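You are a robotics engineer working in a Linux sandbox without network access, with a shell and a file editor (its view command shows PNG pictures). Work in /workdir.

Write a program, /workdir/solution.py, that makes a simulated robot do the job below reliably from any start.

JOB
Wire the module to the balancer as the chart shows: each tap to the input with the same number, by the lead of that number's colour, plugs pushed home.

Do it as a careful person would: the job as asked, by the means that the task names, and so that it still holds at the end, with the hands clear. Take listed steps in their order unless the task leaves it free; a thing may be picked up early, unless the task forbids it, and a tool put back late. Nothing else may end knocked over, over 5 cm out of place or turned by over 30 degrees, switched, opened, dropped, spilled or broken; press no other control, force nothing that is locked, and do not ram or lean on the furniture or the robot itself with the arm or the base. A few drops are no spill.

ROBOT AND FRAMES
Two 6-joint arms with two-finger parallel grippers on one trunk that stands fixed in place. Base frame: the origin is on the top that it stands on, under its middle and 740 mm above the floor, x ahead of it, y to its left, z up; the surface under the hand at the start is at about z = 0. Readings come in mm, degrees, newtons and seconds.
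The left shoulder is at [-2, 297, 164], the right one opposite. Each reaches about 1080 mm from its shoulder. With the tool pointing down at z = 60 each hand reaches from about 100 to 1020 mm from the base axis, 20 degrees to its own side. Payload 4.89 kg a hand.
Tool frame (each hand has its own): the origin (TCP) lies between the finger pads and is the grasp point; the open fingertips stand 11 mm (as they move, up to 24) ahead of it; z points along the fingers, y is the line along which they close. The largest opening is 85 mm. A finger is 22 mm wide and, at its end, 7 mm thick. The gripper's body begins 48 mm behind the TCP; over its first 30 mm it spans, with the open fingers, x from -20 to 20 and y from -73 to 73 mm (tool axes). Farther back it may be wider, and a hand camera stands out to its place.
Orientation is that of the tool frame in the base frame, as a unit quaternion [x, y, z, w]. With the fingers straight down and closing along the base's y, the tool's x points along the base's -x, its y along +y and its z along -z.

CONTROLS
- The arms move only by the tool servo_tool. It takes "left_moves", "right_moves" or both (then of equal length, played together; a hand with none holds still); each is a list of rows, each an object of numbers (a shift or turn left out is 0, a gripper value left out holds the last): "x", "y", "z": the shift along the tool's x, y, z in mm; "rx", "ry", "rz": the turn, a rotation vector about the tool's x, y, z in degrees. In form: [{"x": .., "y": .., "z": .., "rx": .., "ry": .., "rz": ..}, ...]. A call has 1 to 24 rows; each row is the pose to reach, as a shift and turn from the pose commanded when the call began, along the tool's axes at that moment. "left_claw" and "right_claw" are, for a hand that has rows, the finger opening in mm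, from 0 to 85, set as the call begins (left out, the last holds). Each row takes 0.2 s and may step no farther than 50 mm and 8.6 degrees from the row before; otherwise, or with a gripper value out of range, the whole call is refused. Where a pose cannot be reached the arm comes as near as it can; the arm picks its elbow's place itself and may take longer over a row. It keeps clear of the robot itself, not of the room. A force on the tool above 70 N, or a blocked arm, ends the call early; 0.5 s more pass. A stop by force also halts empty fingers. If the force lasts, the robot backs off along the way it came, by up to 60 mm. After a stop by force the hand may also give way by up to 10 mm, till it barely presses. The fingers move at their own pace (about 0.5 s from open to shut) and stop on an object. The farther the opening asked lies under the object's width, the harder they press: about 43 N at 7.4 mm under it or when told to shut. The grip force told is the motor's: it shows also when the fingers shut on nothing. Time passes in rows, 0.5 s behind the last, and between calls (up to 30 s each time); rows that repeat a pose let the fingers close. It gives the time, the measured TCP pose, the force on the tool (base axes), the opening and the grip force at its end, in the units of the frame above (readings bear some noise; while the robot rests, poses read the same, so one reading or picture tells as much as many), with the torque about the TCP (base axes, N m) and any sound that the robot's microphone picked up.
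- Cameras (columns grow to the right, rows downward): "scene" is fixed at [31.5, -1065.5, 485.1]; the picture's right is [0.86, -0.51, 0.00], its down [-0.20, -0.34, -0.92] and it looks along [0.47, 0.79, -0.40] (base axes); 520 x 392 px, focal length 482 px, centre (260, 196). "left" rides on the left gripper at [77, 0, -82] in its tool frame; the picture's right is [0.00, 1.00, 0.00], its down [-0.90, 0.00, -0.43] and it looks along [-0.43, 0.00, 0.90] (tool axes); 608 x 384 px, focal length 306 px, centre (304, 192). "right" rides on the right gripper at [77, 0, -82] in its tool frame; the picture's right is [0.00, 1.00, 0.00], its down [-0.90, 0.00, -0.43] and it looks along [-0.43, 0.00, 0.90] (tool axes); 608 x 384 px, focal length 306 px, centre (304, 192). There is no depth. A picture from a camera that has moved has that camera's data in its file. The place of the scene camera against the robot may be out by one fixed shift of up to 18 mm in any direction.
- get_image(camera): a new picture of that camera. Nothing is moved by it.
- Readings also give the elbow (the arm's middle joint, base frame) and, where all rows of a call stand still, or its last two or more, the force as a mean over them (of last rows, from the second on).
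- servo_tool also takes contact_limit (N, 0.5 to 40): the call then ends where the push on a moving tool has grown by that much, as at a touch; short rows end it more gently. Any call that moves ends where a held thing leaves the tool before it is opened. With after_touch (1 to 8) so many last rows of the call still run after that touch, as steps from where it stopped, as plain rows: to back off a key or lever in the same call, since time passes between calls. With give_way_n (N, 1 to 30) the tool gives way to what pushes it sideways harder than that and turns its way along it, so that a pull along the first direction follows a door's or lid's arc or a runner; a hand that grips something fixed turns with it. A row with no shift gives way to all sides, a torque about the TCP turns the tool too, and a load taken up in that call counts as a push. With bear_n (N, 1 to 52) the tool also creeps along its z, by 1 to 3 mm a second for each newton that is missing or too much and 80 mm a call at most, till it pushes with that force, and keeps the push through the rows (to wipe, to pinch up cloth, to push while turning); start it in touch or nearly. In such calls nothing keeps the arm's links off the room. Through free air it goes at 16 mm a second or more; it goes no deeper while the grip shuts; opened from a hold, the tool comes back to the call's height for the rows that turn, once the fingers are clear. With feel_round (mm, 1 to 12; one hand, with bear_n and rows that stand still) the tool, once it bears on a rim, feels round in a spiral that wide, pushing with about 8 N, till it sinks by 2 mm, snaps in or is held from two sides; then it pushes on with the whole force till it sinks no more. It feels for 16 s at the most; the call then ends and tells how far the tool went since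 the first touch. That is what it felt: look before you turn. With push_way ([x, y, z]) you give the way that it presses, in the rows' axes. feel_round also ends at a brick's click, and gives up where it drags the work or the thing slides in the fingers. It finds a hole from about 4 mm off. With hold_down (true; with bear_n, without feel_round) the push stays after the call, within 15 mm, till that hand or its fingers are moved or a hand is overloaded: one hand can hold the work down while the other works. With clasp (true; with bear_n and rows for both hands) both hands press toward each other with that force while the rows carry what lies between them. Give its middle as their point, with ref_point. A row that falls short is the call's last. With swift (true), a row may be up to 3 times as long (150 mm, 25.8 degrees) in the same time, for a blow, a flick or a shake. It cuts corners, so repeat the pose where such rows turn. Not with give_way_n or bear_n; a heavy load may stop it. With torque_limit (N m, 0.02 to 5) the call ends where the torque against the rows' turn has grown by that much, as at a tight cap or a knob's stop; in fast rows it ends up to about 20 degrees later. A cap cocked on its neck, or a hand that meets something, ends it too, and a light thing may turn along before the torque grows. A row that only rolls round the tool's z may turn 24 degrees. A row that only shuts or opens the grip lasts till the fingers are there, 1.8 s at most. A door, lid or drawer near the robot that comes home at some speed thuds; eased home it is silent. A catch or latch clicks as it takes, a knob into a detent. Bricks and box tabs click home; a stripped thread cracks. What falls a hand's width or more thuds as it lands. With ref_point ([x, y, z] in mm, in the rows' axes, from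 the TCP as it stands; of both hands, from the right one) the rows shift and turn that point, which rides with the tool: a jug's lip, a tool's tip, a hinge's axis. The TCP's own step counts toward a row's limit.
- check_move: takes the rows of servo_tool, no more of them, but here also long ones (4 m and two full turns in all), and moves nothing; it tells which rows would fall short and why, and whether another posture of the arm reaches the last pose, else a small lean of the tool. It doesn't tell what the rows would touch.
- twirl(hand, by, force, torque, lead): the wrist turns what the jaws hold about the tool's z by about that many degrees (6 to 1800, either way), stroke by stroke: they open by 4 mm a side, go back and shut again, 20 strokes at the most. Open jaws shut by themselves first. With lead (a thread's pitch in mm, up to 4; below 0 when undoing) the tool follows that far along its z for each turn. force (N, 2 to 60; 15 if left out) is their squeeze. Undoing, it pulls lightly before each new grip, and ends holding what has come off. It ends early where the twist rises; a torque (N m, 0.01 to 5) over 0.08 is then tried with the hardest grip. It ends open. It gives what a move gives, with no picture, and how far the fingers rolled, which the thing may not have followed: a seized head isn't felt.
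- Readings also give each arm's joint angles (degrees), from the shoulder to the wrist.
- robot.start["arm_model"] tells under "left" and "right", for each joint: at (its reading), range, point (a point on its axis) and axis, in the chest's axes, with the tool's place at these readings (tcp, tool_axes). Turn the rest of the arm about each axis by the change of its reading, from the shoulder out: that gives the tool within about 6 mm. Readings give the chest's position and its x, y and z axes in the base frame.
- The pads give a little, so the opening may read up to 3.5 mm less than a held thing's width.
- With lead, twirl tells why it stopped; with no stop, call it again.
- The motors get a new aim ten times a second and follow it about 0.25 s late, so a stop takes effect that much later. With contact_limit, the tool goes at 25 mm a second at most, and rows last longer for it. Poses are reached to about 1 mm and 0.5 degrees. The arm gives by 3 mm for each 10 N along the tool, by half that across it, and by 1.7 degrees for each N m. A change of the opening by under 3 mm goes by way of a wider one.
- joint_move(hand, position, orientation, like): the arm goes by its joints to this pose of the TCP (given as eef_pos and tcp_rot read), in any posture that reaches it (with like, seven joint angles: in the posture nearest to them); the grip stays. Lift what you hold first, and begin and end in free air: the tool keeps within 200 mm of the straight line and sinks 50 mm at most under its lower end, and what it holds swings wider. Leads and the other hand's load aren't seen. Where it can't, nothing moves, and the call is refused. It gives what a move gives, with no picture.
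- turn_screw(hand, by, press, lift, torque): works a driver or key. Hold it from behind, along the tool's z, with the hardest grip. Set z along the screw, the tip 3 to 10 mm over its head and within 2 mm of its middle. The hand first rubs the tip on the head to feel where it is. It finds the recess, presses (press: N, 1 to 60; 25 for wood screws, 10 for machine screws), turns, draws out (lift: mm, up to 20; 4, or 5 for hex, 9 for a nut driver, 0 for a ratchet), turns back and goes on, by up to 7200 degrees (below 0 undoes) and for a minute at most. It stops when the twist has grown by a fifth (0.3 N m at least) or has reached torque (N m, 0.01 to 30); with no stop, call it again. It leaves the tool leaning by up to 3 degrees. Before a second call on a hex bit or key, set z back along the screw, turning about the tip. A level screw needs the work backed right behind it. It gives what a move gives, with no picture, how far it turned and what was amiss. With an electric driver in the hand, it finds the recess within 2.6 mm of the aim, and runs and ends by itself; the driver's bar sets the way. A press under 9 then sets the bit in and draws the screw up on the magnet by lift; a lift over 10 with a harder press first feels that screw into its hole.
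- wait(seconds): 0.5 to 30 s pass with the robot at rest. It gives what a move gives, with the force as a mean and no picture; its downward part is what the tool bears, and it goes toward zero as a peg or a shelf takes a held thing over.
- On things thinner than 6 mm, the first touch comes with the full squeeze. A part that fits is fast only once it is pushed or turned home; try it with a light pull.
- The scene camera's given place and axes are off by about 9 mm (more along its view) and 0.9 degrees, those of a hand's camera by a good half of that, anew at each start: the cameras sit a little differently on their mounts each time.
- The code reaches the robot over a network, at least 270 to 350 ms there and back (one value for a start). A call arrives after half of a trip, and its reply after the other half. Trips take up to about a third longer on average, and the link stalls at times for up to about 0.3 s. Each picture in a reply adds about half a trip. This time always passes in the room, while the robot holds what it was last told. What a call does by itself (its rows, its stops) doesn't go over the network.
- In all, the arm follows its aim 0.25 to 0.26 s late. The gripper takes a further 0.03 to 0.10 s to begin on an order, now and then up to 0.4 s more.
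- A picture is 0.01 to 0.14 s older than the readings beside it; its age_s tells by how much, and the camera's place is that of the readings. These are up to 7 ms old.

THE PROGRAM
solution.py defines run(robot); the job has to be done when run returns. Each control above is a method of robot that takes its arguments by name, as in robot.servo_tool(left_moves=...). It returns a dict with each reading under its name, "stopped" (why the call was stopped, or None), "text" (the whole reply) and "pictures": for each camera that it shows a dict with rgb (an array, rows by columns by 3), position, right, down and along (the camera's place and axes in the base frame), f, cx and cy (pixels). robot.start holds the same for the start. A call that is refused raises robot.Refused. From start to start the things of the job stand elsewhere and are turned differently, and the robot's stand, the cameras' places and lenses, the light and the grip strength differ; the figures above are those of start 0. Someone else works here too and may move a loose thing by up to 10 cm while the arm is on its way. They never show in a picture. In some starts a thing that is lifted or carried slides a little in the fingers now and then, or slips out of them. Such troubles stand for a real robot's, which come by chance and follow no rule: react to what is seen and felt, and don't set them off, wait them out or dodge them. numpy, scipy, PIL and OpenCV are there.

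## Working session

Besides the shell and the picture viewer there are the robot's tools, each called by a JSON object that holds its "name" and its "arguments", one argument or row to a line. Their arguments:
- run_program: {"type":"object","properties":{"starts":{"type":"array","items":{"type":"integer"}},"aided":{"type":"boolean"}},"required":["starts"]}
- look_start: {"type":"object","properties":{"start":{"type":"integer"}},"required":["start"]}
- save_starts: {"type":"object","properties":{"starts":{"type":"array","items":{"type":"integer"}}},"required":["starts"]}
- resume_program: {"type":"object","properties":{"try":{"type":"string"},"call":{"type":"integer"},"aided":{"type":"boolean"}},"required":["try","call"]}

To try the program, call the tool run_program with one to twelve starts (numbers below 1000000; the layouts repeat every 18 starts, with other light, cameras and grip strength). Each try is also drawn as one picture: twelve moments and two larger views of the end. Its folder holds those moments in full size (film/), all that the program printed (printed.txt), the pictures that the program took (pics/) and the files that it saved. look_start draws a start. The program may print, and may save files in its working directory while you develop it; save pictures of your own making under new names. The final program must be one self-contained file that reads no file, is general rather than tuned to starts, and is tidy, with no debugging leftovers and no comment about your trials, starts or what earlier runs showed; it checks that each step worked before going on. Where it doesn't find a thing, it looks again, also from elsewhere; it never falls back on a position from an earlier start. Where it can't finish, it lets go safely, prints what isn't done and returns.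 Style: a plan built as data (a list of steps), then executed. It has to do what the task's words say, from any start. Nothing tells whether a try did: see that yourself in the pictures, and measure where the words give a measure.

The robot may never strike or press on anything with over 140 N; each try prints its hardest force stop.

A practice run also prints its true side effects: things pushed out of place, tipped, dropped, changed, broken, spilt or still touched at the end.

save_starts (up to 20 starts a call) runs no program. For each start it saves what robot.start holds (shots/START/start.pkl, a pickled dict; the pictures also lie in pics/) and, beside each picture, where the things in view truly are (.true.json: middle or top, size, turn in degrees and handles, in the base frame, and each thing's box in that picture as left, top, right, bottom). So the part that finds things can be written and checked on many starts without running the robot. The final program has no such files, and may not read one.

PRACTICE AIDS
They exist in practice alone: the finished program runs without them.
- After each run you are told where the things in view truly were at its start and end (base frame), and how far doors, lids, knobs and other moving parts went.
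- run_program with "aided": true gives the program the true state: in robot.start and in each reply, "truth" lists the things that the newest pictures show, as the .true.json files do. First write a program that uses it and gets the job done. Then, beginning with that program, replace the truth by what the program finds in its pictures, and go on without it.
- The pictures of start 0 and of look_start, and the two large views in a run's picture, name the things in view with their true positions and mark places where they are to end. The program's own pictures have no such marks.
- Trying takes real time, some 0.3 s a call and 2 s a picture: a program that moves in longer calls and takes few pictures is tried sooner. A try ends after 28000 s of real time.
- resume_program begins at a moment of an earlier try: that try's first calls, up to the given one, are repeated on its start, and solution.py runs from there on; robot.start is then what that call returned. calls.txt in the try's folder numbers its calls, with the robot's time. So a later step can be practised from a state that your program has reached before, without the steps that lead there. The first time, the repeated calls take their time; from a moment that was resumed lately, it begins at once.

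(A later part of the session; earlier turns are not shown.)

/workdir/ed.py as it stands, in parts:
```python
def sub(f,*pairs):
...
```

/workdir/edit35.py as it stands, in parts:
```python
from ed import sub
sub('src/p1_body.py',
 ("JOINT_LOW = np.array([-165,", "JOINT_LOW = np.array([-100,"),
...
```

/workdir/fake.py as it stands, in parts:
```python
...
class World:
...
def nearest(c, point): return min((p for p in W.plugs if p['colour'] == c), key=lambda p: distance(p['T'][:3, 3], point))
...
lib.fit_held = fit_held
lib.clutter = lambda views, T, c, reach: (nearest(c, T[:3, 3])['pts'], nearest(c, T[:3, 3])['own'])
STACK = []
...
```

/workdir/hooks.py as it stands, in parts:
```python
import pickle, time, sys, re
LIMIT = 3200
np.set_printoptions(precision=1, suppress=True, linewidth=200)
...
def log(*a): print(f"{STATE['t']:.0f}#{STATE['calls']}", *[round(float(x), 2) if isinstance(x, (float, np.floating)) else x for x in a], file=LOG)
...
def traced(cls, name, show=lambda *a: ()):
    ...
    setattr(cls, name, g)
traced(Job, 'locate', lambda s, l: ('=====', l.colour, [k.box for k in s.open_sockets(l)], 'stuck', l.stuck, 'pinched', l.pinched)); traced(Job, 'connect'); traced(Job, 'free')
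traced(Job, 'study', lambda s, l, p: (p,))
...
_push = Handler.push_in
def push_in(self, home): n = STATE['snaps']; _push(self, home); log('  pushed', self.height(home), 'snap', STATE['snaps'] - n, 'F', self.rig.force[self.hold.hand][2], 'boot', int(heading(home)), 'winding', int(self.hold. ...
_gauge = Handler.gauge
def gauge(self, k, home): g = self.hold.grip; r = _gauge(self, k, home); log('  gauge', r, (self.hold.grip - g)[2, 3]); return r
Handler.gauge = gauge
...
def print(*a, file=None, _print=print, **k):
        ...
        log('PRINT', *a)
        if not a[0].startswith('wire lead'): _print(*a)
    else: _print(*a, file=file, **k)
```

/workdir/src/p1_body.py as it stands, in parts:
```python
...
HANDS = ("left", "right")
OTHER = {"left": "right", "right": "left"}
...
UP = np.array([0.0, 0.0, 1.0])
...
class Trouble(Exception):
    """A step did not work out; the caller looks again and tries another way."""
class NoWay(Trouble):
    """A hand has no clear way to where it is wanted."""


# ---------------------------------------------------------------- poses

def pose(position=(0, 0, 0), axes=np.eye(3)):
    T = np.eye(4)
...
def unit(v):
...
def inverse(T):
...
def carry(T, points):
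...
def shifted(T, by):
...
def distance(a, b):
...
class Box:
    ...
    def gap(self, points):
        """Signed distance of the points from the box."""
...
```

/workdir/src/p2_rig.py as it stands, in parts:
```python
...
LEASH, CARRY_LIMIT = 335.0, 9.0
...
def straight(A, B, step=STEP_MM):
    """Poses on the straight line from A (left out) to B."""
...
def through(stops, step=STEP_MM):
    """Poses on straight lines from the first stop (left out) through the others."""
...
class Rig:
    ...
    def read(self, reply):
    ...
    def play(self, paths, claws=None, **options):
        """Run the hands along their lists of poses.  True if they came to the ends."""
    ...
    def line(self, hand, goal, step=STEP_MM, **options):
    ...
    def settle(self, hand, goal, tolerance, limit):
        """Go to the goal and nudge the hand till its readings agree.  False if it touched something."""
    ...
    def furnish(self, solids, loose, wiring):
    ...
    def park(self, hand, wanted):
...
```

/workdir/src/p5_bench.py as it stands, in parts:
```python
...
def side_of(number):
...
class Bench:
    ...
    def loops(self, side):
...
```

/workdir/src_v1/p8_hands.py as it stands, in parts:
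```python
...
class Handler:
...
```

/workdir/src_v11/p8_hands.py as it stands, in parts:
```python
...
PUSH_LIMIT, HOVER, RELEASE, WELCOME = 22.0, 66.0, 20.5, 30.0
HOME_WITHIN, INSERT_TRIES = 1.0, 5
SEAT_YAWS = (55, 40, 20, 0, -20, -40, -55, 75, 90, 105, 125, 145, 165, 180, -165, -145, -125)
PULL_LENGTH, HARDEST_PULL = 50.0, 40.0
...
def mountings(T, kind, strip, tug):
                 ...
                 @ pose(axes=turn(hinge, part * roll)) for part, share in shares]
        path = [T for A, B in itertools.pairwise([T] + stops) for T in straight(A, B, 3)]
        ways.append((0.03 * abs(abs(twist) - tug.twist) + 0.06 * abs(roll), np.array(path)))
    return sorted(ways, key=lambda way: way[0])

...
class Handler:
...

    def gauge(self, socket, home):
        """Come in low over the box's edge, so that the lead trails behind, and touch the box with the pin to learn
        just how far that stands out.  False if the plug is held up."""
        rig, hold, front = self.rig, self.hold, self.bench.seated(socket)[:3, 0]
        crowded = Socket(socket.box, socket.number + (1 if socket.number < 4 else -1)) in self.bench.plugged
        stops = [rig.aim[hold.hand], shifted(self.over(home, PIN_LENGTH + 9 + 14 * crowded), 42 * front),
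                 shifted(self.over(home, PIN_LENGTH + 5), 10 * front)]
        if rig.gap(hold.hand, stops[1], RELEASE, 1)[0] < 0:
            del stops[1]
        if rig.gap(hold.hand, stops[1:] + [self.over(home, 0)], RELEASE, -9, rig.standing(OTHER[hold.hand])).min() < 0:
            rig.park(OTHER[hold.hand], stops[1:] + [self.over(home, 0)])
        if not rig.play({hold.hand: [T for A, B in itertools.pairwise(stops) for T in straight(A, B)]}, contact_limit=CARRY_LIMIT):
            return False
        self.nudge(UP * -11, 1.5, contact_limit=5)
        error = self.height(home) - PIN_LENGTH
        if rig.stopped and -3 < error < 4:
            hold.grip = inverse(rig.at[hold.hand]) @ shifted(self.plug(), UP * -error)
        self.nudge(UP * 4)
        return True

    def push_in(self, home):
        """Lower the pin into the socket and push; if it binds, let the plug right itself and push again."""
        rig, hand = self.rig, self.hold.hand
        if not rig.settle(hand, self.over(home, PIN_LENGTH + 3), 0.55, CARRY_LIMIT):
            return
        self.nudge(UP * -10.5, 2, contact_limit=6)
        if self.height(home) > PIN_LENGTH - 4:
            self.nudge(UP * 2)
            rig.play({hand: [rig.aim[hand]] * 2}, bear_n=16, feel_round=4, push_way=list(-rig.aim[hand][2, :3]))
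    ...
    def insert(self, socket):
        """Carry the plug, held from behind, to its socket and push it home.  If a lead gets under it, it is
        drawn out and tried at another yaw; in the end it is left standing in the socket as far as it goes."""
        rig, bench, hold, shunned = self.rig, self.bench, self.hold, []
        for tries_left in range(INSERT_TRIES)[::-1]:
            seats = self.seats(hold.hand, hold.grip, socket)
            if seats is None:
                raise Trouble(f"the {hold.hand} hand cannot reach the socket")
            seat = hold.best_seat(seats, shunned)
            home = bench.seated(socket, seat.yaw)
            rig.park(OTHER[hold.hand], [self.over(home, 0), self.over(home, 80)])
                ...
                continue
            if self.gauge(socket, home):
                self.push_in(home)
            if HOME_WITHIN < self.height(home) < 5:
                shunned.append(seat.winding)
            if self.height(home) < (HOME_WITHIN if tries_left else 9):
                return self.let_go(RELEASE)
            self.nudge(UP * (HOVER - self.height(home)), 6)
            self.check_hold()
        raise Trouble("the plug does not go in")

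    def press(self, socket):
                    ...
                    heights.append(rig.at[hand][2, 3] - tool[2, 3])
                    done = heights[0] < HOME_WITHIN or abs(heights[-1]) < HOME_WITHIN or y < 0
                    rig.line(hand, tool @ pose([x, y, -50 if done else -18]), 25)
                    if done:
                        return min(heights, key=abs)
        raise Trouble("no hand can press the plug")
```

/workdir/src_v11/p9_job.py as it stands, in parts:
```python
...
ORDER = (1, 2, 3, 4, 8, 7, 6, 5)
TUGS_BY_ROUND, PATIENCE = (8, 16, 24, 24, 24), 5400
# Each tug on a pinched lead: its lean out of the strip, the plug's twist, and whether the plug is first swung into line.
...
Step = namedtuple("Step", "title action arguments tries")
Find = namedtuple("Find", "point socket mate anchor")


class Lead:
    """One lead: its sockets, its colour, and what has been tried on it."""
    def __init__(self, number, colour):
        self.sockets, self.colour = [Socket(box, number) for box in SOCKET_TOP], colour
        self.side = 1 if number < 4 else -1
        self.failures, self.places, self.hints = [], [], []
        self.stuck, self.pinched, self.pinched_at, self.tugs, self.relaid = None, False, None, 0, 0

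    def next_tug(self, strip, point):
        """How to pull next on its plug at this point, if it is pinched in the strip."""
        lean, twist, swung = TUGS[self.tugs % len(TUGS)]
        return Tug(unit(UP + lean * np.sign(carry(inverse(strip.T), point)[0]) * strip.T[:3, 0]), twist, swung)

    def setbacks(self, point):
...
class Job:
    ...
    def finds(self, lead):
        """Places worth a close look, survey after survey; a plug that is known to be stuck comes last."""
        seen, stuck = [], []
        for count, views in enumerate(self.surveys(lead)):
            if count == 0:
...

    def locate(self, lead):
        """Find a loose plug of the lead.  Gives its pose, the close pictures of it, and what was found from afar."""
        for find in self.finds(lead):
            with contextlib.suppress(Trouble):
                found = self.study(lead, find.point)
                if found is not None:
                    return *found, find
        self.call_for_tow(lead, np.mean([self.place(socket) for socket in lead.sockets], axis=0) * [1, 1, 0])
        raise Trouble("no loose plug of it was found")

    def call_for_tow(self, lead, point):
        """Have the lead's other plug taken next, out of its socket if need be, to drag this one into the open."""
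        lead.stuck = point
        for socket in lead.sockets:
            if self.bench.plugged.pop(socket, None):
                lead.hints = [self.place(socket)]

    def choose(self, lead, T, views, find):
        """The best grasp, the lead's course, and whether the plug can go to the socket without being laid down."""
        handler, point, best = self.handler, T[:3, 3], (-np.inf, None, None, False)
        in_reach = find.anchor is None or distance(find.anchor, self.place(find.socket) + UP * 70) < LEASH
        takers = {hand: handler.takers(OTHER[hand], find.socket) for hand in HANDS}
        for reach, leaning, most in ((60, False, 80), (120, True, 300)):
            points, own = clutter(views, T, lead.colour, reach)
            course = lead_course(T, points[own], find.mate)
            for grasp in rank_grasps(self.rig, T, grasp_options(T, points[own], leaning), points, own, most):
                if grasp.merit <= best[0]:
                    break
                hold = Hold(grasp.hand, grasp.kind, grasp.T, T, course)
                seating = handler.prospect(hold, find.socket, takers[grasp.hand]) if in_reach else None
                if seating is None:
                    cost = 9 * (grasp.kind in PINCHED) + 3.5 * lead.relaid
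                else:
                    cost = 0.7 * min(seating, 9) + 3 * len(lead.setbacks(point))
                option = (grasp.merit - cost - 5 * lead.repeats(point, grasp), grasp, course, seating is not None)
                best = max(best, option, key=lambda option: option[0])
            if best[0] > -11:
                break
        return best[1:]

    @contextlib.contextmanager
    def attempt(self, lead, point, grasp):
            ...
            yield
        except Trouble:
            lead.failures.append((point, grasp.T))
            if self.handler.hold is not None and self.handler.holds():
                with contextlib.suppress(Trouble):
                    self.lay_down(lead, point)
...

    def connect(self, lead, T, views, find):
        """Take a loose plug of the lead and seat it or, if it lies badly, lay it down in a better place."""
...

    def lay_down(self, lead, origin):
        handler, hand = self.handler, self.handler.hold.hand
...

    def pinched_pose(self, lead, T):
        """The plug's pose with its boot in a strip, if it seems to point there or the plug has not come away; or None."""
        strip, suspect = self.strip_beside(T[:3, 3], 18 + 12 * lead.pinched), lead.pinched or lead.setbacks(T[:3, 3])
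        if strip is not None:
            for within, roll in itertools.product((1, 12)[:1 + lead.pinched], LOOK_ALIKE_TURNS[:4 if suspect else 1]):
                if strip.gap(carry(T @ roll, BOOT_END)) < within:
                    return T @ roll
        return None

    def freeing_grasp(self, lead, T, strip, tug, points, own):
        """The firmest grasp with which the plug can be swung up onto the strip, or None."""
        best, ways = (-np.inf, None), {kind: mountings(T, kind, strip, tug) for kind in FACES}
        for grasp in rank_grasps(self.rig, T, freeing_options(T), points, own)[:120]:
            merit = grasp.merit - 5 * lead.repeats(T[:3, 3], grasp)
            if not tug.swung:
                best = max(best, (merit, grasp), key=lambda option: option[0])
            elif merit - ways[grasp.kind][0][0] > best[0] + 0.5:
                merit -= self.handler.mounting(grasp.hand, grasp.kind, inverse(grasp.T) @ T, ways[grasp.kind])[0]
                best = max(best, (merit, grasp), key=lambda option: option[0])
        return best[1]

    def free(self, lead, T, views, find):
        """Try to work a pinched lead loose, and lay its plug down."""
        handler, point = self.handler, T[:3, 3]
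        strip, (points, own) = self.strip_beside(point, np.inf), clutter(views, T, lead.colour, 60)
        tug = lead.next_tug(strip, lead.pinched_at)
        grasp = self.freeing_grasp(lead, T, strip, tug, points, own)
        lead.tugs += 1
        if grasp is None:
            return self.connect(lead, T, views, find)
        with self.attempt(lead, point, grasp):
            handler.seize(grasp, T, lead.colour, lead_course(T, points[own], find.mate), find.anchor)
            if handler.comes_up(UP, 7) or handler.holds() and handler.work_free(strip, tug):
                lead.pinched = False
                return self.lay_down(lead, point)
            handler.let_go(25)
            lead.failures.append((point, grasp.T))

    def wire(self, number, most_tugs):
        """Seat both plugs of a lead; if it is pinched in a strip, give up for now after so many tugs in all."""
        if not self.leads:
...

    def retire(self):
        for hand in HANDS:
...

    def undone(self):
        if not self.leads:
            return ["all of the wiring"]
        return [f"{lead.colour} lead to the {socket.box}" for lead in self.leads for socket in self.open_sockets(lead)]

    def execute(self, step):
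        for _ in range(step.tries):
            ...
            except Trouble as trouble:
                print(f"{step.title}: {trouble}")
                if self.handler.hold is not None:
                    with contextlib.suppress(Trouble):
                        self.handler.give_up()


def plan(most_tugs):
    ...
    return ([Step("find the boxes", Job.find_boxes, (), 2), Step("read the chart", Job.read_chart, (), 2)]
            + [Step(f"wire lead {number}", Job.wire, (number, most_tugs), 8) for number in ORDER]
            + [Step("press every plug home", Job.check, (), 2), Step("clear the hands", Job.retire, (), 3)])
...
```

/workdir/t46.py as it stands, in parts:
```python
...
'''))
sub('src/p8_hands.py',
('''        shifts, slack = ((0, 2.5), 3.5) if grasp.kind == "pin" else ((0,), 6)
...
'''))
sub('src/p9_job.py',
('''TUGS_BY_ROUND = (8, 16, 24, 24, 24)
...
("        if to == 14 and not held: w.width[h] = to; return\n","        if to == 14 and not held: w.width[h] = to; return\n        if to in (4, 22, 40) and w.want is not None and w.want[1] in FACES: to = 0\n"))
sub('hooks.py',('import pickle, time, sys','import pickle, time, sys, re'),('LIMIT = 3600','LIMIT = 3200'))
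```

View /workdir/v/a.png

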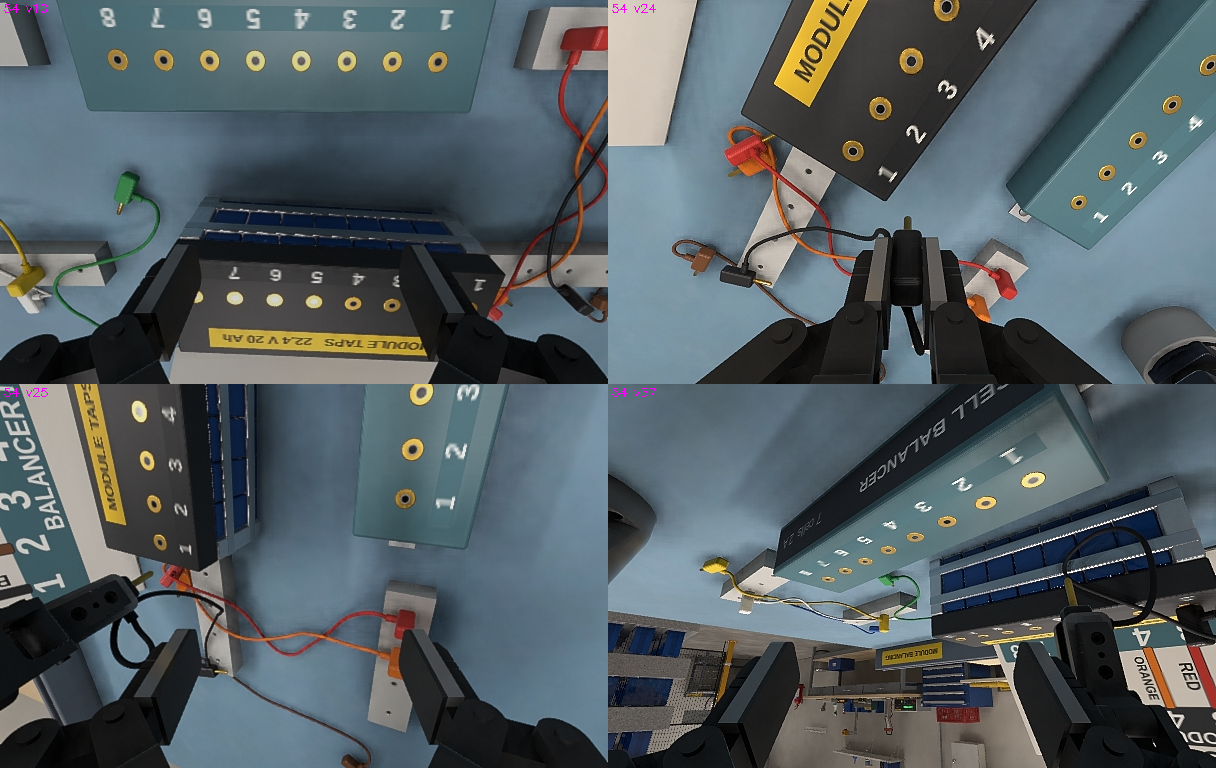

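```bash
cd /workdir && cat > edit35b.py <<'E'
from ed import sub
sub('src/p1_body.py',
 ('''    """A hand has no clear way to where it is wanted."""
''', '''    """A hand has no clear way to where it is wanted."""


class Blocked(Trouble):
    """A lead keeps getting under a plug that is pushed into its socket."""
'''))
sub('src/p8_hands.py',
 ("HOME_WITHIN, INSERT_TRIES = 1.0, 5\n", "HOME_WITHIN, SWEEPS = 1.7, (0, 30, 30, 45, 45)\n"),
 ('''        path = [T for A, B in itertools.pairwise([T] + stops) for T in straight(A, B, 3)]
        ways.append((0.03 * abs(abs(twist) - tug.twist) + 0.06 * abs(roll), np.array(path)))
''', '''        ways.append((0.03 * abs(abs(twist) - tug.twist) + 0.06 * abs(roll), np.array(through([T] + stops, 3))))
'''),
 ('''    def gauge(self, socket, home):
        """Come in low over the box's edge, so that the lead trails behind, and touch the box with the pin to learn
        just how far that stands out.  False if the plug is held up."""
        rig, hold, front = self.rig, self.hold, self.bench.seated(socket)[:3, 0]
        crowded = Socket(socket.box, socket.number + (1 if socket.number < 4 else -1)) in self.bench.plugged
        stops = [rig.aim[hold.hand], shifted(self.over(home, PIN_LENGTH + 9 + 14 * crowded), 42 * front),
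                 shifted(self.over(home, PIN_LENGTH + 5), 10 * front)]
        if rig.gap(hold.hand, stops[1], RELEASE, 1)[0] < 0:
            del stops[1]
        if rig.gap(hold.hand, stops[1:] + [self.over(home, 0)], RELEASE, -9, rig.standing(OTHER[hold.hand])).min() < 0:
            rig.park(OTHER[hold.hand], stops[1:] + [self.over(home, 0)])
        if not rig.play({hold.hand: [T for A, B in itertools.pairwise(stops) for T in straight(A, B)]}, contact_limit=CARRY_LIMIT):
            return False
        self.nudge(UP * -11, 1.5, contact_limit=5)
        error = self.height(home) - PIN_LENGTH
        if rig.stopped and -3 < error < 4:
            hold.grip = inverse(rig.at[hold.hand]) @ shifted(self.plug(), UP * -error)
        self.nudge(UP * 4)
        return True
''', '''    def gauge(self, socket, home, sweep_by):
        """Touch the box behind the socket with the pin, to learn just how far that stands out; then sweep the
        pin so far forward, to push leads off the socket.  False if the plug is held up."""
        rig, hold, front = self.rig, self.hold, self.bench.seated(socket)[:3, 0]
        stops = [shifted(self.over(home, height), -13 * front) for height in (HOVER, PIN_LENGTH + 5)]
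        wanted = stops + [self.over(home, 0), shifted(self.over(home, PIN_LENGTH), sweep_by * front)]
        if rig.gap(hold.hand, wanted, RELEASE, -9, rig.standing(OTHER[hold.hand])).min() < 0:
            rig.park(OTHER[hold.hand], wanted)
        if not rig.play({hold.hand: through([rig.aim[hold.hand]] + stops)}, contact_limit=CARRY_LIMIT):
            return False
        self.nudge(UP * -11, 1.5, contact_limit=5)
        error = self.height(home) - PIN_LENGTH
        if rig.stopped and -3 < error < 4:
            hold.grip = inverse(rig.at[hold.hand]) @ shifted(self.plug(), UP * -error)
        self.nudge(UP * (2.5 if sweep_by else 4))
        if sweep_by:
            self.nudge((13 + sweep_by) * front, 5, contact_limit=5)
            rig.play({hold.hand: through([rig.aim[hold.hand], self.over(home, PIN_LENGTH + 5)])}, contact_limit=5)
        return True
'''),
 ('''        """Carry the plug, held from behind, to its socket and push it home.  If a lead gets under it, it is
        drawn out and tried at another yaw; in the end it is left standing in the socket as far as it goes."""
        rig, bench, hold, shunned = self.rig, self.bench, self.hold, []
        for tries_left in range(INSERT_TRIES)[::-1]:
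''', '''        """Carry the plug, held from behind, to its socket and push it home.  If a lead gets under it,
        it is drawn out, the socket is swept, and other yaws are tried."""
        rig, bench, hold, blocked = self.rig, self.bench, self.hold, []
        for _ in SWEEPS:
'''),
 ("seat = hold.best_seat(seats, shunned)\n            home = bench", "seat = hold.best_seat(seats, blocked[1:])\n            home = bench"),
 ('''            if self.gauge(socket, home):
                self.push_in(home)
            if HOME_WITHIN < self.height(home) < 5:
                shunned.append(seat.winding)
            if self.height(home) < (HOME_WITHIN if tries_left else 9):
                return self.let_go(RELEASE)
            self.nudge(UP * (HOVER - self.height(home)), 6)
            self.check_hold()
        raise Trouble("the plug does not go in")
''', '''            if self.gauge(socket, home, SWEEPS[len(blocked)]):
                self.push_in(home)
            if self.height(home) < HOME_WITHIN:
                bench.plugged[socket] = Seated(self.colour, seat.yaw)
                bench.furnish()
                return self.let_go(RELEASE)
            if self.height(home) < 6:
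                blocked.append(seat.winding)
            self.nudge(UP * (HOVER - self.height(home)), 6, contact_limit=30)
            self.check_hold()
        raise Blocked("a lead keeps the plug from going home") if len(blocked) > 2 else Trouble("the plug does not go in")
'''),
 ('''                    done = heights[0] < HOME_WITHIN or abs(heights[-1]) < HOME_WITHIN or y < 0
                    rig.line(hand, tool @ pose([x, y, -50 if done else -18]), 25)
                    if done:
                        return min(heights, key=abs)
''', '''                    settled = heights[0] < HOME_WITHIN or abs(heights[-1]) < min(HOME_WITHIN, heights[0] - 2)
                    rig.line(hand, tool @ pose([x, y, -50 if settled or y < 0 else -18]), 25)
                    if settled:
                        return heights[-1]
                return heights[0]
'''))
sub('src/p9_job.py',
 ("TUGS_BY_ROUND, PATIENCE = (8, 16, 24, 24, 24), 5400", "TUGS_BY_ROUND, PATIENCE = (10, 20, 30, 40, 50, 60), 5400"),
 ('''        self.side = 1 if number < 4 else -1
        self.failures, self.places, self.hints = [], [], []
        self.stuck, self.pinched, self.pinched_at, self.tugs, self.relaid = None, False, None, 0, 0

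    def next_tug(self, strip, point):
        """How to pull next on its plug at this point, if it is pinched in the strip."""
        lean, twist, swung = TUGS[self.tugs % len(TUGS)]
        return Tug(unit(UP + lean * np.sign(carry(inverse(strip.T), point)[0]) * strip.T[:3, 0]), twist, swung)
''', '''        self.side = side_of(number)
        self.failures, self.places, self.hints, self.left_alone = [], [], [], []
        self.pinches, self.caught, self.redo = [], [], set()
        self.stuck, self.tugs, self.relaid = None, 0, 0

    def pinch_near(self, point):
        """Where the plug at this point was first found pinched in a strip, if it was."""
        return next((pinch for pinch in self.pinches if distance(pinch, point) < 60), None)

    def came_away(self, point):
        self.pinches, self.caught = [pinch for pinch in self.pinches if pinch is not self.pinch_near(point)], []

    def next_tug(self, strip, point):
        """How to pull next on its plug at this point, which is pinched in the strip."""
        lean, twist, swung = TUGS[self.tugs % len(TUGS)]
        outward = np.sign(carry(inverse(strip.T), self.pinch_near(point))[0]) * strip.T[:3, 0]
        return Tug(unit(UP + lean * outward), twist, swung)
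'''),
 ('''        """Places worth a close look, survey after survey; a plug that is known to be stuck comes last."""
        seen, stuck = [], []
''', '''        """Places worth a close look, survey after survey; a pinched plug comes first, one that cannot be taken last."""
        seen, stuck = [], []
        yield from lead.caught
'''),
 ('''    def locate(self, lead):
        """Find a loose plug of the lead.  Gives its pose, the close pictures of it, and what was found from afar."""
        for find in self.finds(lead):
            with contextlib.suppress(Trouble):
                found = self.study(lead, find.point)
                if found is not None:
                    return *found, find
        self.call_for_tow(lead, np.mean([self.place(socket) for socket in lead.sockets], axis=0) * [1, 1, 0])
        raise Trouble("no loose plug of it was found")

    def call_for_tow(self, lead, point):
        """Have the lead's other plug taken next, out of its socket if need be, to drag this one into the open."""
        lead.stuck = point
        for socket in lead.sockets:
            if self.bench.plugged.pop(socket, None):
                lead.hints = [self.place(socket)]

    def choose(self, lead, T, views, find):
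        """The best grasp, the lead's course, and whether the plug can go to the socket without being laid down."""
        handler, point, best = self.handler, T[:3, 3], (-np.inf, None, None, False)
        in_reach = find.anchor is None or distance(find.anchor, self.place(find.socket) + UP * 70) < LEASH
        takers = {hand: handler.takers(OTHER[hand], find.socket) for hand in HANDS}
        for reach, leaning, most in ((60, False, 80), (120, True, 300)):
            points, own = clutter(views, T, lead.colour, reach)
            course = lead_course(T, points[own], find.mate)
            for grasp in rank_grasps(self.rig, T, grasp_options(T, points[own], leaning), points, own, most):
                if grasp.merit <= best[0]:
                    break
                hold = Hold(grasp.hand, grasp.kind, grasp.T, T, course)
                seating = handler.prospect(hold, find.socket, takers[grasp.hand]) if in_reach else None
                if seating is None:
                    cost = 9 * (grasp.kind in PINCHED) + 3.5 * lead.relaid
                else:
                    cost = 0.7 * min(seating, 9) + 3 * len(lead.setbacks(point))
                option = (grasp.merit - cost - 5 * lead.repeats(point, grasp), grasp, course, seating is not None)
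                best = max(best, option, key=lambda option: option[0])
            if best[0] > -11:
                break
        return best[1:]
''', '''    def first_plug(self, lead, finds):
        """The first plug of the lead that a close look finds at one of these places, or None."""
        for find in finds:
            with contextlib.suppress(Trouble):
                found = self.study(lead, find.point)
                if found is not None:
                    return Plug(*found, *find[1:])
        return None

    def seated_plug(self, socket):
        """The plug that stands in this socket."""
        lead, views = self.leads[socket.number], []
        for _ in range(3):
            views.append(self.bench.close_look(self.place(socket), views))
        self.bench.follow_module(views)
        anchor = next((self.place(other) for other in lead.sockets if other != socket and other in self.bench.plugged), None)
        T = self.bench.seated(socket, self.bench.plugged[socket].yaw)
        return Plug(T, views, socket, lead.stuck if anchor is None else anchor, anchor)

    def locate(self, lead):
        """The lead's plug that is to be taken next."""
        plug = self.seated_plug(min(lead.redo)) if lead.redo else self.first_plug(lead, self.finds(lead))
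        if plug is None:
            self.call_for_tow(lead, np.mean([self.place(socket) for socket in lead.sockets], axis=0) * [1, 1, 0])
            raise Trouble("no loose plug of it was found")
        return plug

    def call_for_tow(self, lead, point):
        """Have the lead's other plug taken next, out of its socket if need be, to drag this one into the open."""
        lead.stuck = point
        lead.redo |= set(lead.sockets) & set(self.bench.plugged)

    def choose(self, lead, plug):
        """The best grasp, the lead's course, and whether the plug can go to the socket without being laid down."""
        handler, T, best = self.handler, plug.T, Choice(-np.inf, None, None, False)
        wanted = plug.socket is not None and (plug.anchor is None or distance(plug.anchor, self.place(plug.socket) + UP * 70) < LEASH)
        takers = {hand: wanted and handler.takers(OTHER[hand], plug.socket) for hand in HANDS}
        for reach, leaning, most in ((60, False, 80), (120, True, 300)):
            near = clutter(plug.views, T, lead.colour, reach)
            course, options = lead_course(T, near, plug.mate), grasp_options(T) + lead_options(T, near, plug.anchor, leaning)
            if self.standing(T[:3, 3], 4):
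                options = [option for option in options if option[0] in ("top", "body")]
            for grasp in rank_grasps(self.rig, T, options, near, most):
                if grasp.merit <= best.merit:
                    break
                hold = Hold(grasp.hand, grasp.kind, grasp.T, T, course)
                seating = handler.prospect(hold, plug.socket, takers[grasp.hand]) if wanted else None
                if seating is not None:
                    cost = 0.7 * min(seating, 9) + 3 * len(lead.setbacks(T[:3, 3]))
                elif wanted:
                    cost = 9 * (grasp.kind in PINCHED) + 3.5 * lead.relaid
                else:
                    cost = 3 * (grasp.kind == "pin")
                option = Choice(grasp.merit - cost - 5 * lead.repeats(T[:3, 3], grasp), grasp, course, seating is not None)
                best = max(best, option, key=lambda option: option.merit)
            if best.merit > -11:
                break
        return best

    def choose_with_care(self, lead, plug):
        """As choose; if that gives nothing good, look from more sides and choose again."""
        choice, count = self.choose(lead, plug), len(plug.views)
        if choice.merit < -5 or choice.grasp.kind == "lead":
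            with contextlib.suppress(Trouble):
                while len(plug.views) < 5:
                    plug.views.append(self.bench.close_look(plug.T[:3, 3], plug.views))
        return choice if len(plug.views) == count else self.choose(lead, plug)
'''))
s=open('src/p9_job.py').read()
a=s.index('    def connect(self, lead, T, views, find):'); b=s.index('    def lay_down(self, lead, origin):')
s=s[:a]+'''    def connect(self, lead, plug):
        """Take a plug and seat it; if it lies badly or has no socket to go to, lay it down in a better place."""
        handler, point = self.handler, plug.T[:3, 3]
        drawn = [socket for socket in lead.sockets if socket in self.bench.plugged and distance(self.place(socket), point) < 10]
        _, grasp, course, direct = self.choose_with_care(lead, plug)
        if grasp is None or len(lead.setbacks(point)) % 4 == 3:
            lead.failures.append((point, plug.T))
            if drawn:
                lead.redo -= set(drawn)
            elif lead.pinch_near(point) is None:
                self.call_for_tow(lead, point)
            raise Trouble("its plug cannot be taken where it lies")
        towing = lead.stuck is not None and distance(lead.stuck, point) > 40 and len(self.open_sockets(lead) + drawn) == 2
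        self.verified = {socket for socket in self.verified if abs(socket.number - lead.sockets[0].number) > 1}
        with self.attempt(lead, point, grasp):
            handler.seize(grasp, plug.T, lead.colour, course, None if towing else plug.anchor)
            for socket in drawn:
                del self.bench.plugged[socket]
                lead.redo, lead.hints = lead.redo - {socket}, [point]
            handler.lift()
            lead.came_away(point)
            if towing:
                handler.tow(lead.stuck, lead.side)
            lead.stuck, lead.hints = None, []
            lead.relaid = 0 if direct else lead.relaid + 1
            if not direct:
                return self.lay_down(lead, point)
            if grasp.kind == "pin":
                handler.hand_over(plug.socket)
            handler.insert(plug.socket)

'''+s[b:]
a=s.index('    def pinched_pose(self, lead, T):'); b=s.index('    def retire(self):')
s=s[:a]+'''    def pinched_pose(self, lead, T):
        """The plug's pose with its boot in a strip, if it seems to point there or the plug has not come away; or None."""
        known = lead.pinch_near(T[:3, 3]) is not None
        strip, suspect = self.strip_beside(T[:3, 3], 18 + 12 * known), known or lead.setbacks(T[:3, 3])
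        if strip is not None:
            for within, roll in itertools.product((1, 12)[:1 + known], LOOK_ALIKE_TURNS[:4 if suspect else 1]):
                if strip.gap(carry(T @ roll, BOOT_END)) < within:
                    return T @ roll
        return None

    def freeing_grasp(self, lead, T, strip, tug, near):
        """The firmest grasp with which the plug can be swung up onto the strip, or None."""
        best, ways = (-np.inf, None), {kind: mountings(T, kind, strip, tug) for kind in FACES}
        for grasp in rank_grasps(self.rig, T, freeing_options(T), near)[:120]:
            merit = grasp.merit - 5 * lead.repeats(T[:3, 3], grasp)
            if not tug.swung:
                best = max(best, (merit, grasp), key=lambda option: option[0])
            elif merit - ways[grasp.kind][0][0] > best[0] + 0.5:
                merit -= self.handler.mounting(grasp.hand, grasp.kind, inverse(grasp.T) @ T, ways[grasp.kind])[0]
                best = max(best, (merit, grasp), key=lambda option: option[0])
        return best[1]

    def free(self, lead, plug):
        """Try to work a pinched lead loose, and lay its plug down."""
        handler, T, point = self.handler, plug.T, plug.T[:3, 3]
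        if lead.pinch_near(point) is None:
            lead.pinches.append(point)
        lead.caught = [Find(point, *plug[2:])]
        strip, near = self.strip_beside(point, np.inf), clutter(plug.views, T, lead.colour, 60)
        tug = lead.next_tug(strip, point)
        grasp = self.freeing_grasp(lead, T, strip, tug, near)
        lead.tugs += 1
        if grasp is None:
            return self.connect(lead, plug)
        with self.attempt(lead, point, grasp):
            handler.seize(grasp, T, lead.colour, lead_course(T, near, plug.mate), plug.anchor)
            if handler.comes_up(UP, 7) or handler.holds() and handler.work_free(strip, tug):
                lead.came_away(point)
                return self.lay_down(lead, point)
            handler.let_go(25)
            lead.failures.append((point, grasp.T))

    def lead_to_work_on(self, number, most_tugs):
        """The lead, time after time, till it has had so many tugs in vain or time is up."""
        if not self.leads:
            raise Trouble("the chart has not been read")
        lead = self.leads[number - 1]
        for _ in range(14):
            if lead.caught and lead.tugs >= most_tugs or self.rig.time > PATIENCE:
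                return
            yield lead
        raise Trouble("it is hard to get on with")

    def in_the_way(self, lead, point):
        """Whether a plug here lies where leads that are wired before its own will hang."""
        return lead.sockets[0].number + 1 not in ORDER[::4] and self.bench.loops(lead.side).gap(point) < -8 and not self.standing(point, 8)

    def awkward(self, lead):
        """Places where a plug of the lead seems to lie against a strip or in the way, and has not been left alone."""
        yield from lead.caught
        for find in self.candidates(lead, next(self.surveys(lead), [])):
            if self.in_the_way(lead, find.point) or self.strip_beside(find.point, 24) is not None:
                if all(distance(find.point, point) > 25 for point in lead.left_alone):
                    lead.left_alone.append(find.point)
                    yield find

    def clear(self, number, most_tugs):
        """Free the lead if a strip pinches it, and move its plugs from where other leads will hang."""
        for lead in self.lead_to_work_on(number, most_tugs):
            plug = self.first_plug(lead, self.awkward(lead)) if not self.bench.plugged else None
            if plug is None:
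                return
            pinched, lead.caught = self.pinched_pose(lead, plug.T), []
            if pinched is not None:
                self.free(lead, plug._replace(T=pinched))
            elif self.in_the_way(lead, plug.T[:3, 3]):
                lead.left_alone = [point for point in lead.left_alone if distance(point, plug.T[:3, 3]) > 40]
                self.connect(lead, plug._replace(socket=None))

    def wire(self, number, most_tugs):
        """Seat both plugs of a lead; if it is pinched in a strip, give up for now after so many tugs in all."""
        for lead in self.lead_to_work_on(number, most_tugs):
            if not self.open_sockets(lead) and not lead.redo:
                return
            plug = self.locate(lead)
            pinched, lead.caught = self.pinched_pose(lead, plug.T), []
            try:
                self.connect(lead, plug) if pinched is None else self.free(lead, plug._replace(T=pinched))
            except Blocked:
                if self.handler.hold is not None or not self.make_room(plug.socket):
                    return

    def make_room(self, socket):
        """Draw the plugs next to this socket and lay them down; they are seated again later.  False if there are none."""
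        beside = [other for other in self.bench.plugged if other.box == socket.box and abs(other.number - socket.number) == 1]
        for other in beside:
            self.connect(self.leads[other.number], self.seated_plug(other)._replace(socket=None))
        return bool(beside)

    def check(self):
        """Press on the seated plugs; one that is missing counts as loose again, one that stands high is to be redone."""
        sockets = sorted(set(self.bench.plugged) - self.verified)
        if sockets:
            self.bench.find_module_again()
        for socket in sockets:
            height = self.handler.press(socket)
            if height < -3.5:
                del self.bench.plugged[socket]
                self.leads[socket.number].redo.discard(socket)
            elif height < HOME_WITHIN:
                self.verified.add(socket)
            else:
                self.leads[socket.number].redo.add(socket)

'''+s[b:]
open('src/p9_job.py','w').write(s)
sub('src/p9_job.py',
 ('Find = namedtuple("Find", "point socket mate anchor")\n', 'Find = namedtuple("Find", "point socket mate anchor")\nPlug = namedtuple("Plug", "T views socket mate anchor")\nChoice = namedtuple("Choice", "merit grasp course direct")\n'),
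 ('''        return [f"{lead.colour} lead to the {socket.box}" for lead in self.leads for socket in self.open_sockets(lead)]
''', '''        return [f"{lead.colour} lead to the {socket.box}" for lead in self.leads for socket in lead.sockets
                if socket not in self.verified]
'''),
 ('''                print(f"{step.title}: {trouble}")
                if self.handler.hold is not None:
                    with contextlib.suppress(Trouble):
                        self.handler.give_up()
''', '''                print(f"{step.title}: {trouble}")
            finally:
                if self.handler.hold is not None:
                    with contextlib.suppress(Trouble):
                        self.handler.give_up()
'''),
 ('''            + [Step(f"wire lead {number}"''', '''            + [Step(f"clear lead {number}", Job.clear, (number, most_tugs), 5) for number in ORDER]
            + [Step(f"wire lead {number}"'''))
E
python3 edit35b.py && python3 build.py && python3 -c "import solution" && cat lib.py | head -12; sed -n '/^class Run/,$p' dv.py
```

```text
import glob as _g
for _p in sorted(_g.glob('/workdir/src/p*.py')): exec(compile(open(_p).read(),_p,'exec'))
class Run:
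        import os
        s.path=path if os.path.exists(path) else glob.glob(f'/workdir/runs/*{path}')[0]; d=pickle.load(open(s.path+'/bench.pkl','rb')); s.d=d
        rig=bare_rig(); rig.mat=d['mat']; rig.mount=d['mounts']; s.rig=rig
        b=s.b=Bench(rig); b.rows=d['rows']; b.chart=d['chart']; b.furnish(); b.tables={h:paint_table(m) for h,m in d['mat'].items()}
        s.fits=[]
        if os.path.exists(s.path+'/fits.pkl'):
          with open(s.path+'/fits.pkl','rb') as f:
            while True:
                try: s.fits.append(pickle.load(f))
                except EOFError: break
    def view(s,n,see=True):
        x=pickle.load(open(f'{s.path}/view{n:03d}.pkl','rb')); v=View.__new__(View); v.__dict__.update(x); v.rgb=cv2.imdecode(x['png'],1); v.n=n
        v.correct(*s.rig.mount[v.hand]); v.mat=s.rig.mat[v.hand]
        if 'rows' in x and x['rows']: s.b.rows=x['rows']
        if see: interpret(v,s.b.things(),s.b.tables[v.hand])
        return v
```

```bash
cd /workdir && cat > edit35c.py <<'E'
from ed import sub
sub('src/p8_hands.py',
 ('''        """Lower the pin into the socket and push; if it binds, let the plug right itself and push again."""
        rig, hand = self.rig, self.hold.hand
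        if not rig.settle(hand, self.over(home, PIN_LENGTH + 3), 0.55, CARRY_LIMIT):
            return
''', '''        """Lower the pin into the socket and push; if it binds, let the plug right itself and push again.

        False if the fingers could not close on it again, and it is left to the final press."""
        rig, hand = self.rig, self.hold.hand
        if not rig.settle(hand, self.over(home, PIN_LENGTH + 3), 0.55, CARRY_LIMIT):
            return True
'''),
 ('''                self.let_go(RELEASE)
                raise Trouble("a lead has got between the fingers")
            self.nudge(UP * -(self.height(home) + 10), 3, contact_limit=PUSH_LIMIT)
        self.check_hold()
''', '''                return False
            self.nudge(UP * -(self.height(home) + 10), 3, contact_limit=PUSH_LIMIT)
        self.check_hold()
        return True
'''),
 ('''            if self.gauge(socket, home, SWEEPS[len(blocked)]):
                self.push_in(home)
            if self.height(home) < HOME_WITHIN:
''', '''            held = not self.gauge(socket, home, SWEEPS[len(blocked)]) or self.push_in(home)
            if not held or self.height(home) < HOME_WITHIN:
'''))
sub('src/p9_job.py',
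 ('''            if self.standing(T[:3, 3], 4):
                options = [option for option in options if option[0] in ("top", "body")]
''', '''            options = [option for option in options if option[0] == "top" or self.loose(T[:3, 3])]
'''),
 ('''        try:
            yield
        except Trouble:
''', '''        self.verified.clear()
        try:
            yield
        except Trouble:
'''),
 ('''        self.verified = {socket for socket in self.verified if abs(socket.number - lead.sockets[0].number) > 1}
''', ''),
 ('''            for socket in drawn:
                del self.bench.plugged[socket]
                lead.redo, lead.hints = lead.redo - {socket}, [point]
            handler.lift()
''', '''            handler.lift()
            for socket in drawn:
                self.forget(socket)
'''),
 ("lead.relaid = 0 if direct else lead.relaid + 1", "lead.relaid = 0 if direct or plug.socket is None else lead.relaid + 1"),
 ('''            handler.insert(plug.socket)
''', '''            lead.hints = [self.place(plug.socket)]
            handler.insert(plug.socket)
            lead.hints = []

    def forget(self, socket):
        """Take note that this socket is empty again."""
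        del self.bench.plugged[socket]
        self.leads[socket.number].redo.discard(socket)
'''),
 ('''        if grasp is None:
            return self.connect(lead, plug)
''', '''        if grasp is None:
            return self.connect(lead, plug._replace(socket=None))
'''),
 ('''        for find in self.candidates(lead, next(self.surveys(lead), [])):
            if self.in_the_way(lead, find.point) or self.strip_beside(find.point, 24) is not None:
                if all(distance(find.point, point) > 25 for point in lead.left_alone):
                    lead.left_alone.append(find.point)
                    yield find
''', '''        for views in itertools.islice(self.surveys(lead), 1):
            for find in self.candidates(lead, views)[:3]:
                suspect = self.in_the_way(lead, find.point) or self.strip_beside(find.point, 24) is not None
                if suspect and all(distance(find.point, point) > 25 for point in lead.left_alone):
                    lead.left_alone.append(find.point)
                    yield find
'''),
 ("elif self.in_the_way(lead, plug.T[:3, 3]):", "elif self.in_the_way(lead, plug.T[:3, 3]) and len(lead.places) < 4:"),
 ('''        """Press on the seated plugs; one that is missing counts as loose again, one that stands high is to be redone."""
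        sockets = sorted(set(self.bench.plugged) - self.verified)
        if sockets:
            self.bench.find_module_again()
        for socket in sockets:
''', '''        """Once all plugs are in, press on each; one that is missing or stands high is to be seated again."""
        if not self.leads or self.wanting():
            return
        self.bench.find_module_again()
        for socket in sorted(set(self.bench.plugged) - self.verified):
'''),
 ('''                del self.bench.plugged[socket]
                self.leads[socket.number].redo.discard(socket)
            elif height < HOME_WITHIN:''', '''                self.forget(socket)
            elif height < HOME_WITHIN:'''),
 ('''    def undone(self):
        if not self.leads:
            return ["all of the wiring"]
        return [f"{lead.colour} lead to the {socket.box}" for lead in self.leads for socket in lead.sockets
                if socket not in self.verified]
''', '''    def wanting(self):
        return [f"{lead.colour} lead to the {socket.box}" for lead in self.leads for socket in lead.sockets
                if socket not in self.bench.plugged or socket in lead.redo]

    def undone(self):
        if not self.leads:
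            return ["all of the wiring"]
        return self.wanting() or ["the final press on the plugs"] * (self.verified != set(self.bench.plugged))
'''))
sub('hooks.py',
 ("LIMIT = 3200", "LIMIT = 4300"),
 ("'stuck', l.stuck, 'pinched', l.pinched)); traced(Job, 'connect'); traced(Job, 'free')", "'stuck', l.stuck, 'pinches', len(l.pinches), 'redo', len(l.redo))); traced(Job, 'connect', lambda s, l, p: (l.colour, p.socket)); traced(Job, 'free', lambda s, l, p: (l.colour, 'tug', l.tugs)); traced(Job, 'clear', lambda s, n, m: ('=====', n)); traced(Job, 'make_room', lambda s, k: (k,)); traced(Job, 'seated_plug', lambda s, k: (k,)); traced(Rig, 'unhook')"),
 ("def push_in(self, home): n = STATE['snaps']; _push(self, home); log(", "def push_in(self, home): n = STATE['snaps']; r = _push(self, home); log("),
 ("if self.height(home) > HOME_WITHIN else '')\n", "if self.height(home) > HOME_WITHIN else ''); return r\n"),
 ("def gauge(self, k, home): g = self.hold.grip; r = _gauge(self, k, home); log('  gauge', r, (self.hold.grip - g)[2, 3]); return r", "def gauge(self, k, home, sw): g = self.hold.grip; r = _gauge(self, k, home, sw); log('  gauge', r, (self.hold.grip - g)[2, 3], 'sweep', sw); return r\n_choose = Job.choose\ndef choose(self, lead, plug): r = _choose(self, lead, plug); log('  choice', [v.n for v in plug.views], r.merit, r.grasp and r.grasp.kind, r.direct); return r\nJob.choose = choose"),
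 ("if not a[0].startswith('wire lead')", "if not a[0].startswith(('wire lead', 'clear lead'))"))
sub('fake.py',
 ("lib.clutter = lambda views, T, c, reach: (nearest(c, T[:3, 3])['pts'], nearest(c, T[:3, 3])['own'])", "lib.clutter = lambda views, T, c, reach: Clutter(nearest(c, T[:3, 3])['pts'], nearest(c, T[:3, 3])['own'], nearest(c, T[:3, 3])['own'])"))
E
python3 edit35c.py && python3 build.py && (python3 fake.py 0 1 9 > v/f0.txt 2>&1 & python3 fake.py 2 3 10 > v/f1.txt 2>&1; wait; cut -c1-260 v/f0.txt v/f1.txt | tail -50)
```

```text
wire lead 7: its plug cannot be taken where it lies
wire lead 7: its plug cannot be taken where it lies
wire lead 7: its plug cannot be taken where it lies
wire lead 7: its plug cannot be taken where it lies
wire lead 7: its plug cannot be taken where it lies
wire lead 7: its plug cannot be taken where it lies
wire lead 7: its plug cannot be taken where it lies
wire lead 7: its plug cannot be taken where it lies
wire lead 7: its plug cannot be taken where it lies
wire lead 7: its plug cannot be taken where it lies
wire lead 7: its plug cannot be taken where it lies
wire lead 7: its plug cannot be taken where it lies
wire lead 7: its plug cannot be taken where it lies
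wire lead 7: its plug cannot be taken where it lies
wire lead 7: its plug cannot be taken where it lies
wire lead 7: its plug cannot be taken where it lies
wire lead 7: its plug cannot be taken where it lies
wire lead 7: its plug cannot be taken where it lies
wire lead 7: its plug cannot be taken where it lies
wire lead 7: its plug cannot be taken where it lies
wire lead 7: its plug cannot be taken where it lies
wire lead 7: its plug cannot be taken where it lies
wire lead 7: its plug cannot be taken where it lies
wire lead 7: its plug cannot be taken where it lies
wire lead 7: its plug cannot be taken where it lies
wire lead 7: its plug cannot be taken where it lies
wire lead 7: its plug cannot be taken where it lies
wire lead 7: its plug cannot be taken where it lies
wire lead 7: its plug cannot be taken where it lies
wire lead 7: its plug cannot be taken where it lies
wire lead 7: its plug cannot be taken where it lies
wire lead 7: its plug cannot be taken where it lies
wire lead 7: its plug cannot be taken where it lies
wire lead 7: its plug cannot be taken where it lies
wire lead 7: its plug cannot be taken where it lies
wire lead 7: its plug cannot be taken where it lies
wire lead 7: its plug cannot be taken where it lies
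wire lead 7: its plug cannot be taken where it lies
wire lead 7: its plug cannot be taken where it lies
wire lead 7: its plug cannot be taken where it lies
wire lead 7: its plug cannot be taken where it lies
wire lead 7: its plug cannot be taken where it lies
wire lead 7: its plug cannot be taken where it lies
wire lead 7: its plug cannot be taken where it lies
wire lead 7: its plug cannot be taken where it lies
wire lead 7: its plug cannot be taken where it lies
wire lead 7: its plug cannot be taken where it lies
wire lead 7: its plug cannot be taken where it lies
Not done: blue lead to the balancer
seed 10: ok 15 t 2467 pics 435 cpu 156 {'pin': 14, 'top': 3, 'body': 1, 'lead': 2} {} {'travel': 19, 'park': 10, 'study': 30, 'choose': 50, 'connect': 90, 'inspect': 6, 'insert': 14, 'meetings': 6, 'hand_over': 8, 'free': 83}
```

```bash
cd /workdir && cut -c1-240 v/f0.txt v/f1.txt | uniq -c | head -40; timeout 100 python3 fake.py -v 10 2>&1 | grep -n -B12 -m2 "lead 7" | cut -c1-200
```

```text
      1 --- seed 0 [ 276. -199.]
      1 wire lead 3: the fingers shut to 0 mm
      1 1128 slow ['insert', 'inspect', 'travel'] right 4 [(array([ 403., -263.,  198.]), array([  0.,   0., -10.])), (array([ 298., -295.,  211.]), array([ 5., -5., -7.]))]
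      1 1630 slow ['connect', 'insert', 'park'] right 3 [(array([ 316., -245.,  153.]), array([  0.,  -0., -10.])), (array([ 370., -380.,  580.]), array([  0.,   0., -10.]))]
      1 All eight leads are wired.
      1 seed 0: ok 16 t 2072 pics 221 cpu 68 {'pin': 14, 'top': 4, 'lead': 2, 'body': 1, 'length': 1} {} {'travel': 18, 'park': 11, 'study': 12, 'choose': 13, 'connect': 48, 'inspect': 11, 'insert': 22, 'meetings': 6, 'hand_over': 9}
      1 --- seed 1 [275.  -0.]
      1 1105 SHORT left [ 182. -275.  102.] -16.0 144.0 356.0 ['study', 'travel']
      1 1106 SHORT right [ 545. -232.  344.] -8.0 130.0 421.0 ['study', 'travel', 'park']
      1 1107 SHORT right [ 544. -269.  333.] -11.0 115.0 439.0 ['study', 'travel', 'park']
     48 wire lead 7: its plug cannot be taken where it lies
      1 Not done: blue lead to the module
      1 seed 1: ok 15 t 2520 pics 436 cpu 166 {'pin': 13, 'length': 1, 'top': 3, 'body': 1, 'lead': 2} {'SHORT': 3} {'travel': 21, 'park': 6, 'study': 36, 'choose': 50, 'connect': 91, 'free': 93, 'inspect': 6, 'insert': 11, 'meetings': 7, 'hand_ove
      1 --- seed 9 [225. -85.]
     48 wire lead 7: its plug cannot be taken where it lies
      1 Not done: blue lead to the module
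      1 seed 9: ok 15 t 2718 pics 450 cpu 130 {'pin': 13, 'ends': 1, 'top': 3, 'length': 1, 'body': 2, 'lead': 2} {} {'travel': 15, 'park': 5, 'study': 28, 'choose': 42, 'connect': 72, 'free': 71, 'inspect': 4, 'insert': 9, 'meetings': 5, 'hand_ove
      1 --- seed 2 [275. 200.]
      1 793 DROP orange [335. 472.  37.]
      1 1522 slow ['connect', 'insert', 'park'] left 4 [(array([211., 185., 166.]), array([ 5.,  5., -7.])), (array([315., 153., 153.]), array([  0.,  -0., -10.]))]
      1 1523 SHORT right [289. 153. 153.] -14.0 167.0 423.0 ['connect', 'insert']
      1 wire lead 6: the fingers shut to 0 mm
      1 All eight leads are wired.
      1 seed 2: ok 16 t 2141 pics 217 cpu 61 {'pin': 16, 'top': 2, 'body': 3, 'lead': 2} {'DROP': 1, 'SHORT': 1} {'travel': 13, 'park': 11, 'study': 13, 'choose': 13, 'connect': 44, 'inspect': 5, 'insert': 16, 'meetings': 8, 'hand_over': 10}
      1 --- seed 3 [225.  50.]
      1 934 slow ['connect', 'insert', 'park'] left 4 [(array([400., 520., 380.]), array([  0.,  -0., -10.])), (array([265.,  66., 153.]), array([ -0.,  -0., -10.]))]
      1 1720 slow ['study', 'travel'] left 3 [(array([ 218., -244.,  105.]), array([ 3.,  3., -9.])), (array([ 200., -200.,  580.]), array([ -0.,  -0., -10.]))]
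      1 All eight leads are wired.
      1 seed 3: ok 16 t 1959 pics 193 cpu 61 {'pin': 13, 'length': 1, 'top': 5, 'body': 2} {} {'travel': 20, 'park': 12, 'study': 16, 'choose': 11, 'connect': 40, 'inspect': 10, 'insert': 19, 'meetings': 6, 'hand_over': 8}
      1 --- seed 10 [ 275. -117.]
     48 wire lead 7: its plug cannot be taken where it lies
      1 Not done: blue lead to the balancer
      1 seed 10: ok 15 t 2467 pics 435 cpu 156 {'pin': 14, 'top': 3, 'body': 1, 'lead': 2} {} {'travel': 19, 'park': 10, 'study': 30, 'choose': 50, 'connect': 90, 'inspect': 6, 'insert': 14, 'meetings': 6, 'hand_over': 8, 'free': 83}
```

```bash
cd /workdir && cat > t55.py <<'E'
import sys; sys.argv=['x']
import fake; from fake import *
for seed in (9,10):
    W=World(seed); fake.W=W; fake.CPU={}; W.kinds=[]
    j=Job(W); j.bench.rows=W.rows; j.bench.chart=W.chart; j.bench.furnish()
    for p in W.plugs:
        if p['colour']=='blue':
            T=p['T']; near=Clutter(p['pts'],p['own'],p['own']); print(seed,T[:3,3]-[*W.rows['balancer'][:2],0],T[:3,2]*10,T[:3,0]*10, j.strip_beside(T[:3,3]) is not None)
            for pl in ({}, {Socket('module',7):Seated('white',55)}):
                j.bench.plugged=pl; j.bench.furnish()
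                print(len(rank_grasps(j.rig,T,freeing_options(T),near)), len(rank_grasps(j.rig,T,grasp_options(T),near)), len(rank_grasps(j.rig,T,lead_options(T,near,None,True),near)))
E
python3 t55.py; timeout 200 python3 fake.py -v 10 > v/f2.txt 2>&1; grep -n -B14 -m1 "lead 7" v/f2.txt | cut -c1-200
```

```text
9 [ -53. -400.    6.] [10. -3.  0.] [ 3. 10.  1.] False
0 0 0
0 0 0
9 [ 257. -426.    6.] [-7. -7.  0.] [-7.  7.  0.] False
226 66 279
222 66 279
10 [ 268. -347.   13.] [-9. -2. -4.] [ 3. -9. -2.] False
184 12 262
178 12 262
10 [ -50. -396.    6.] [ 8. -6.  1.] [ 6.  8. -0.] False
80 6 0
80 6 0
55-1098 insert Socket(box='balancer', number=7)
56-1128 push_in -55 -26
57-1162 connect ==== white
58-1162 seize pin left 1.3 [ 422. -315.    6.] [ 275. -225.   71.]
59-1186 hand_over
60-1210 insert Socket(box='module', number=7)
61-1237 push_in -136 32
62-1260 connect ==== blue
63-1260 seize pin right 1.9 [ 225. -513.    6.] None
64-1269 hand_over
65-1297 insert Socket(box='module', number=6)
66-1323 push_in -136 -65
67-1346 free ==== blue
68-1346 connect ==== blue
69:wire lead 7: its plug cannot be taken where it lies
```

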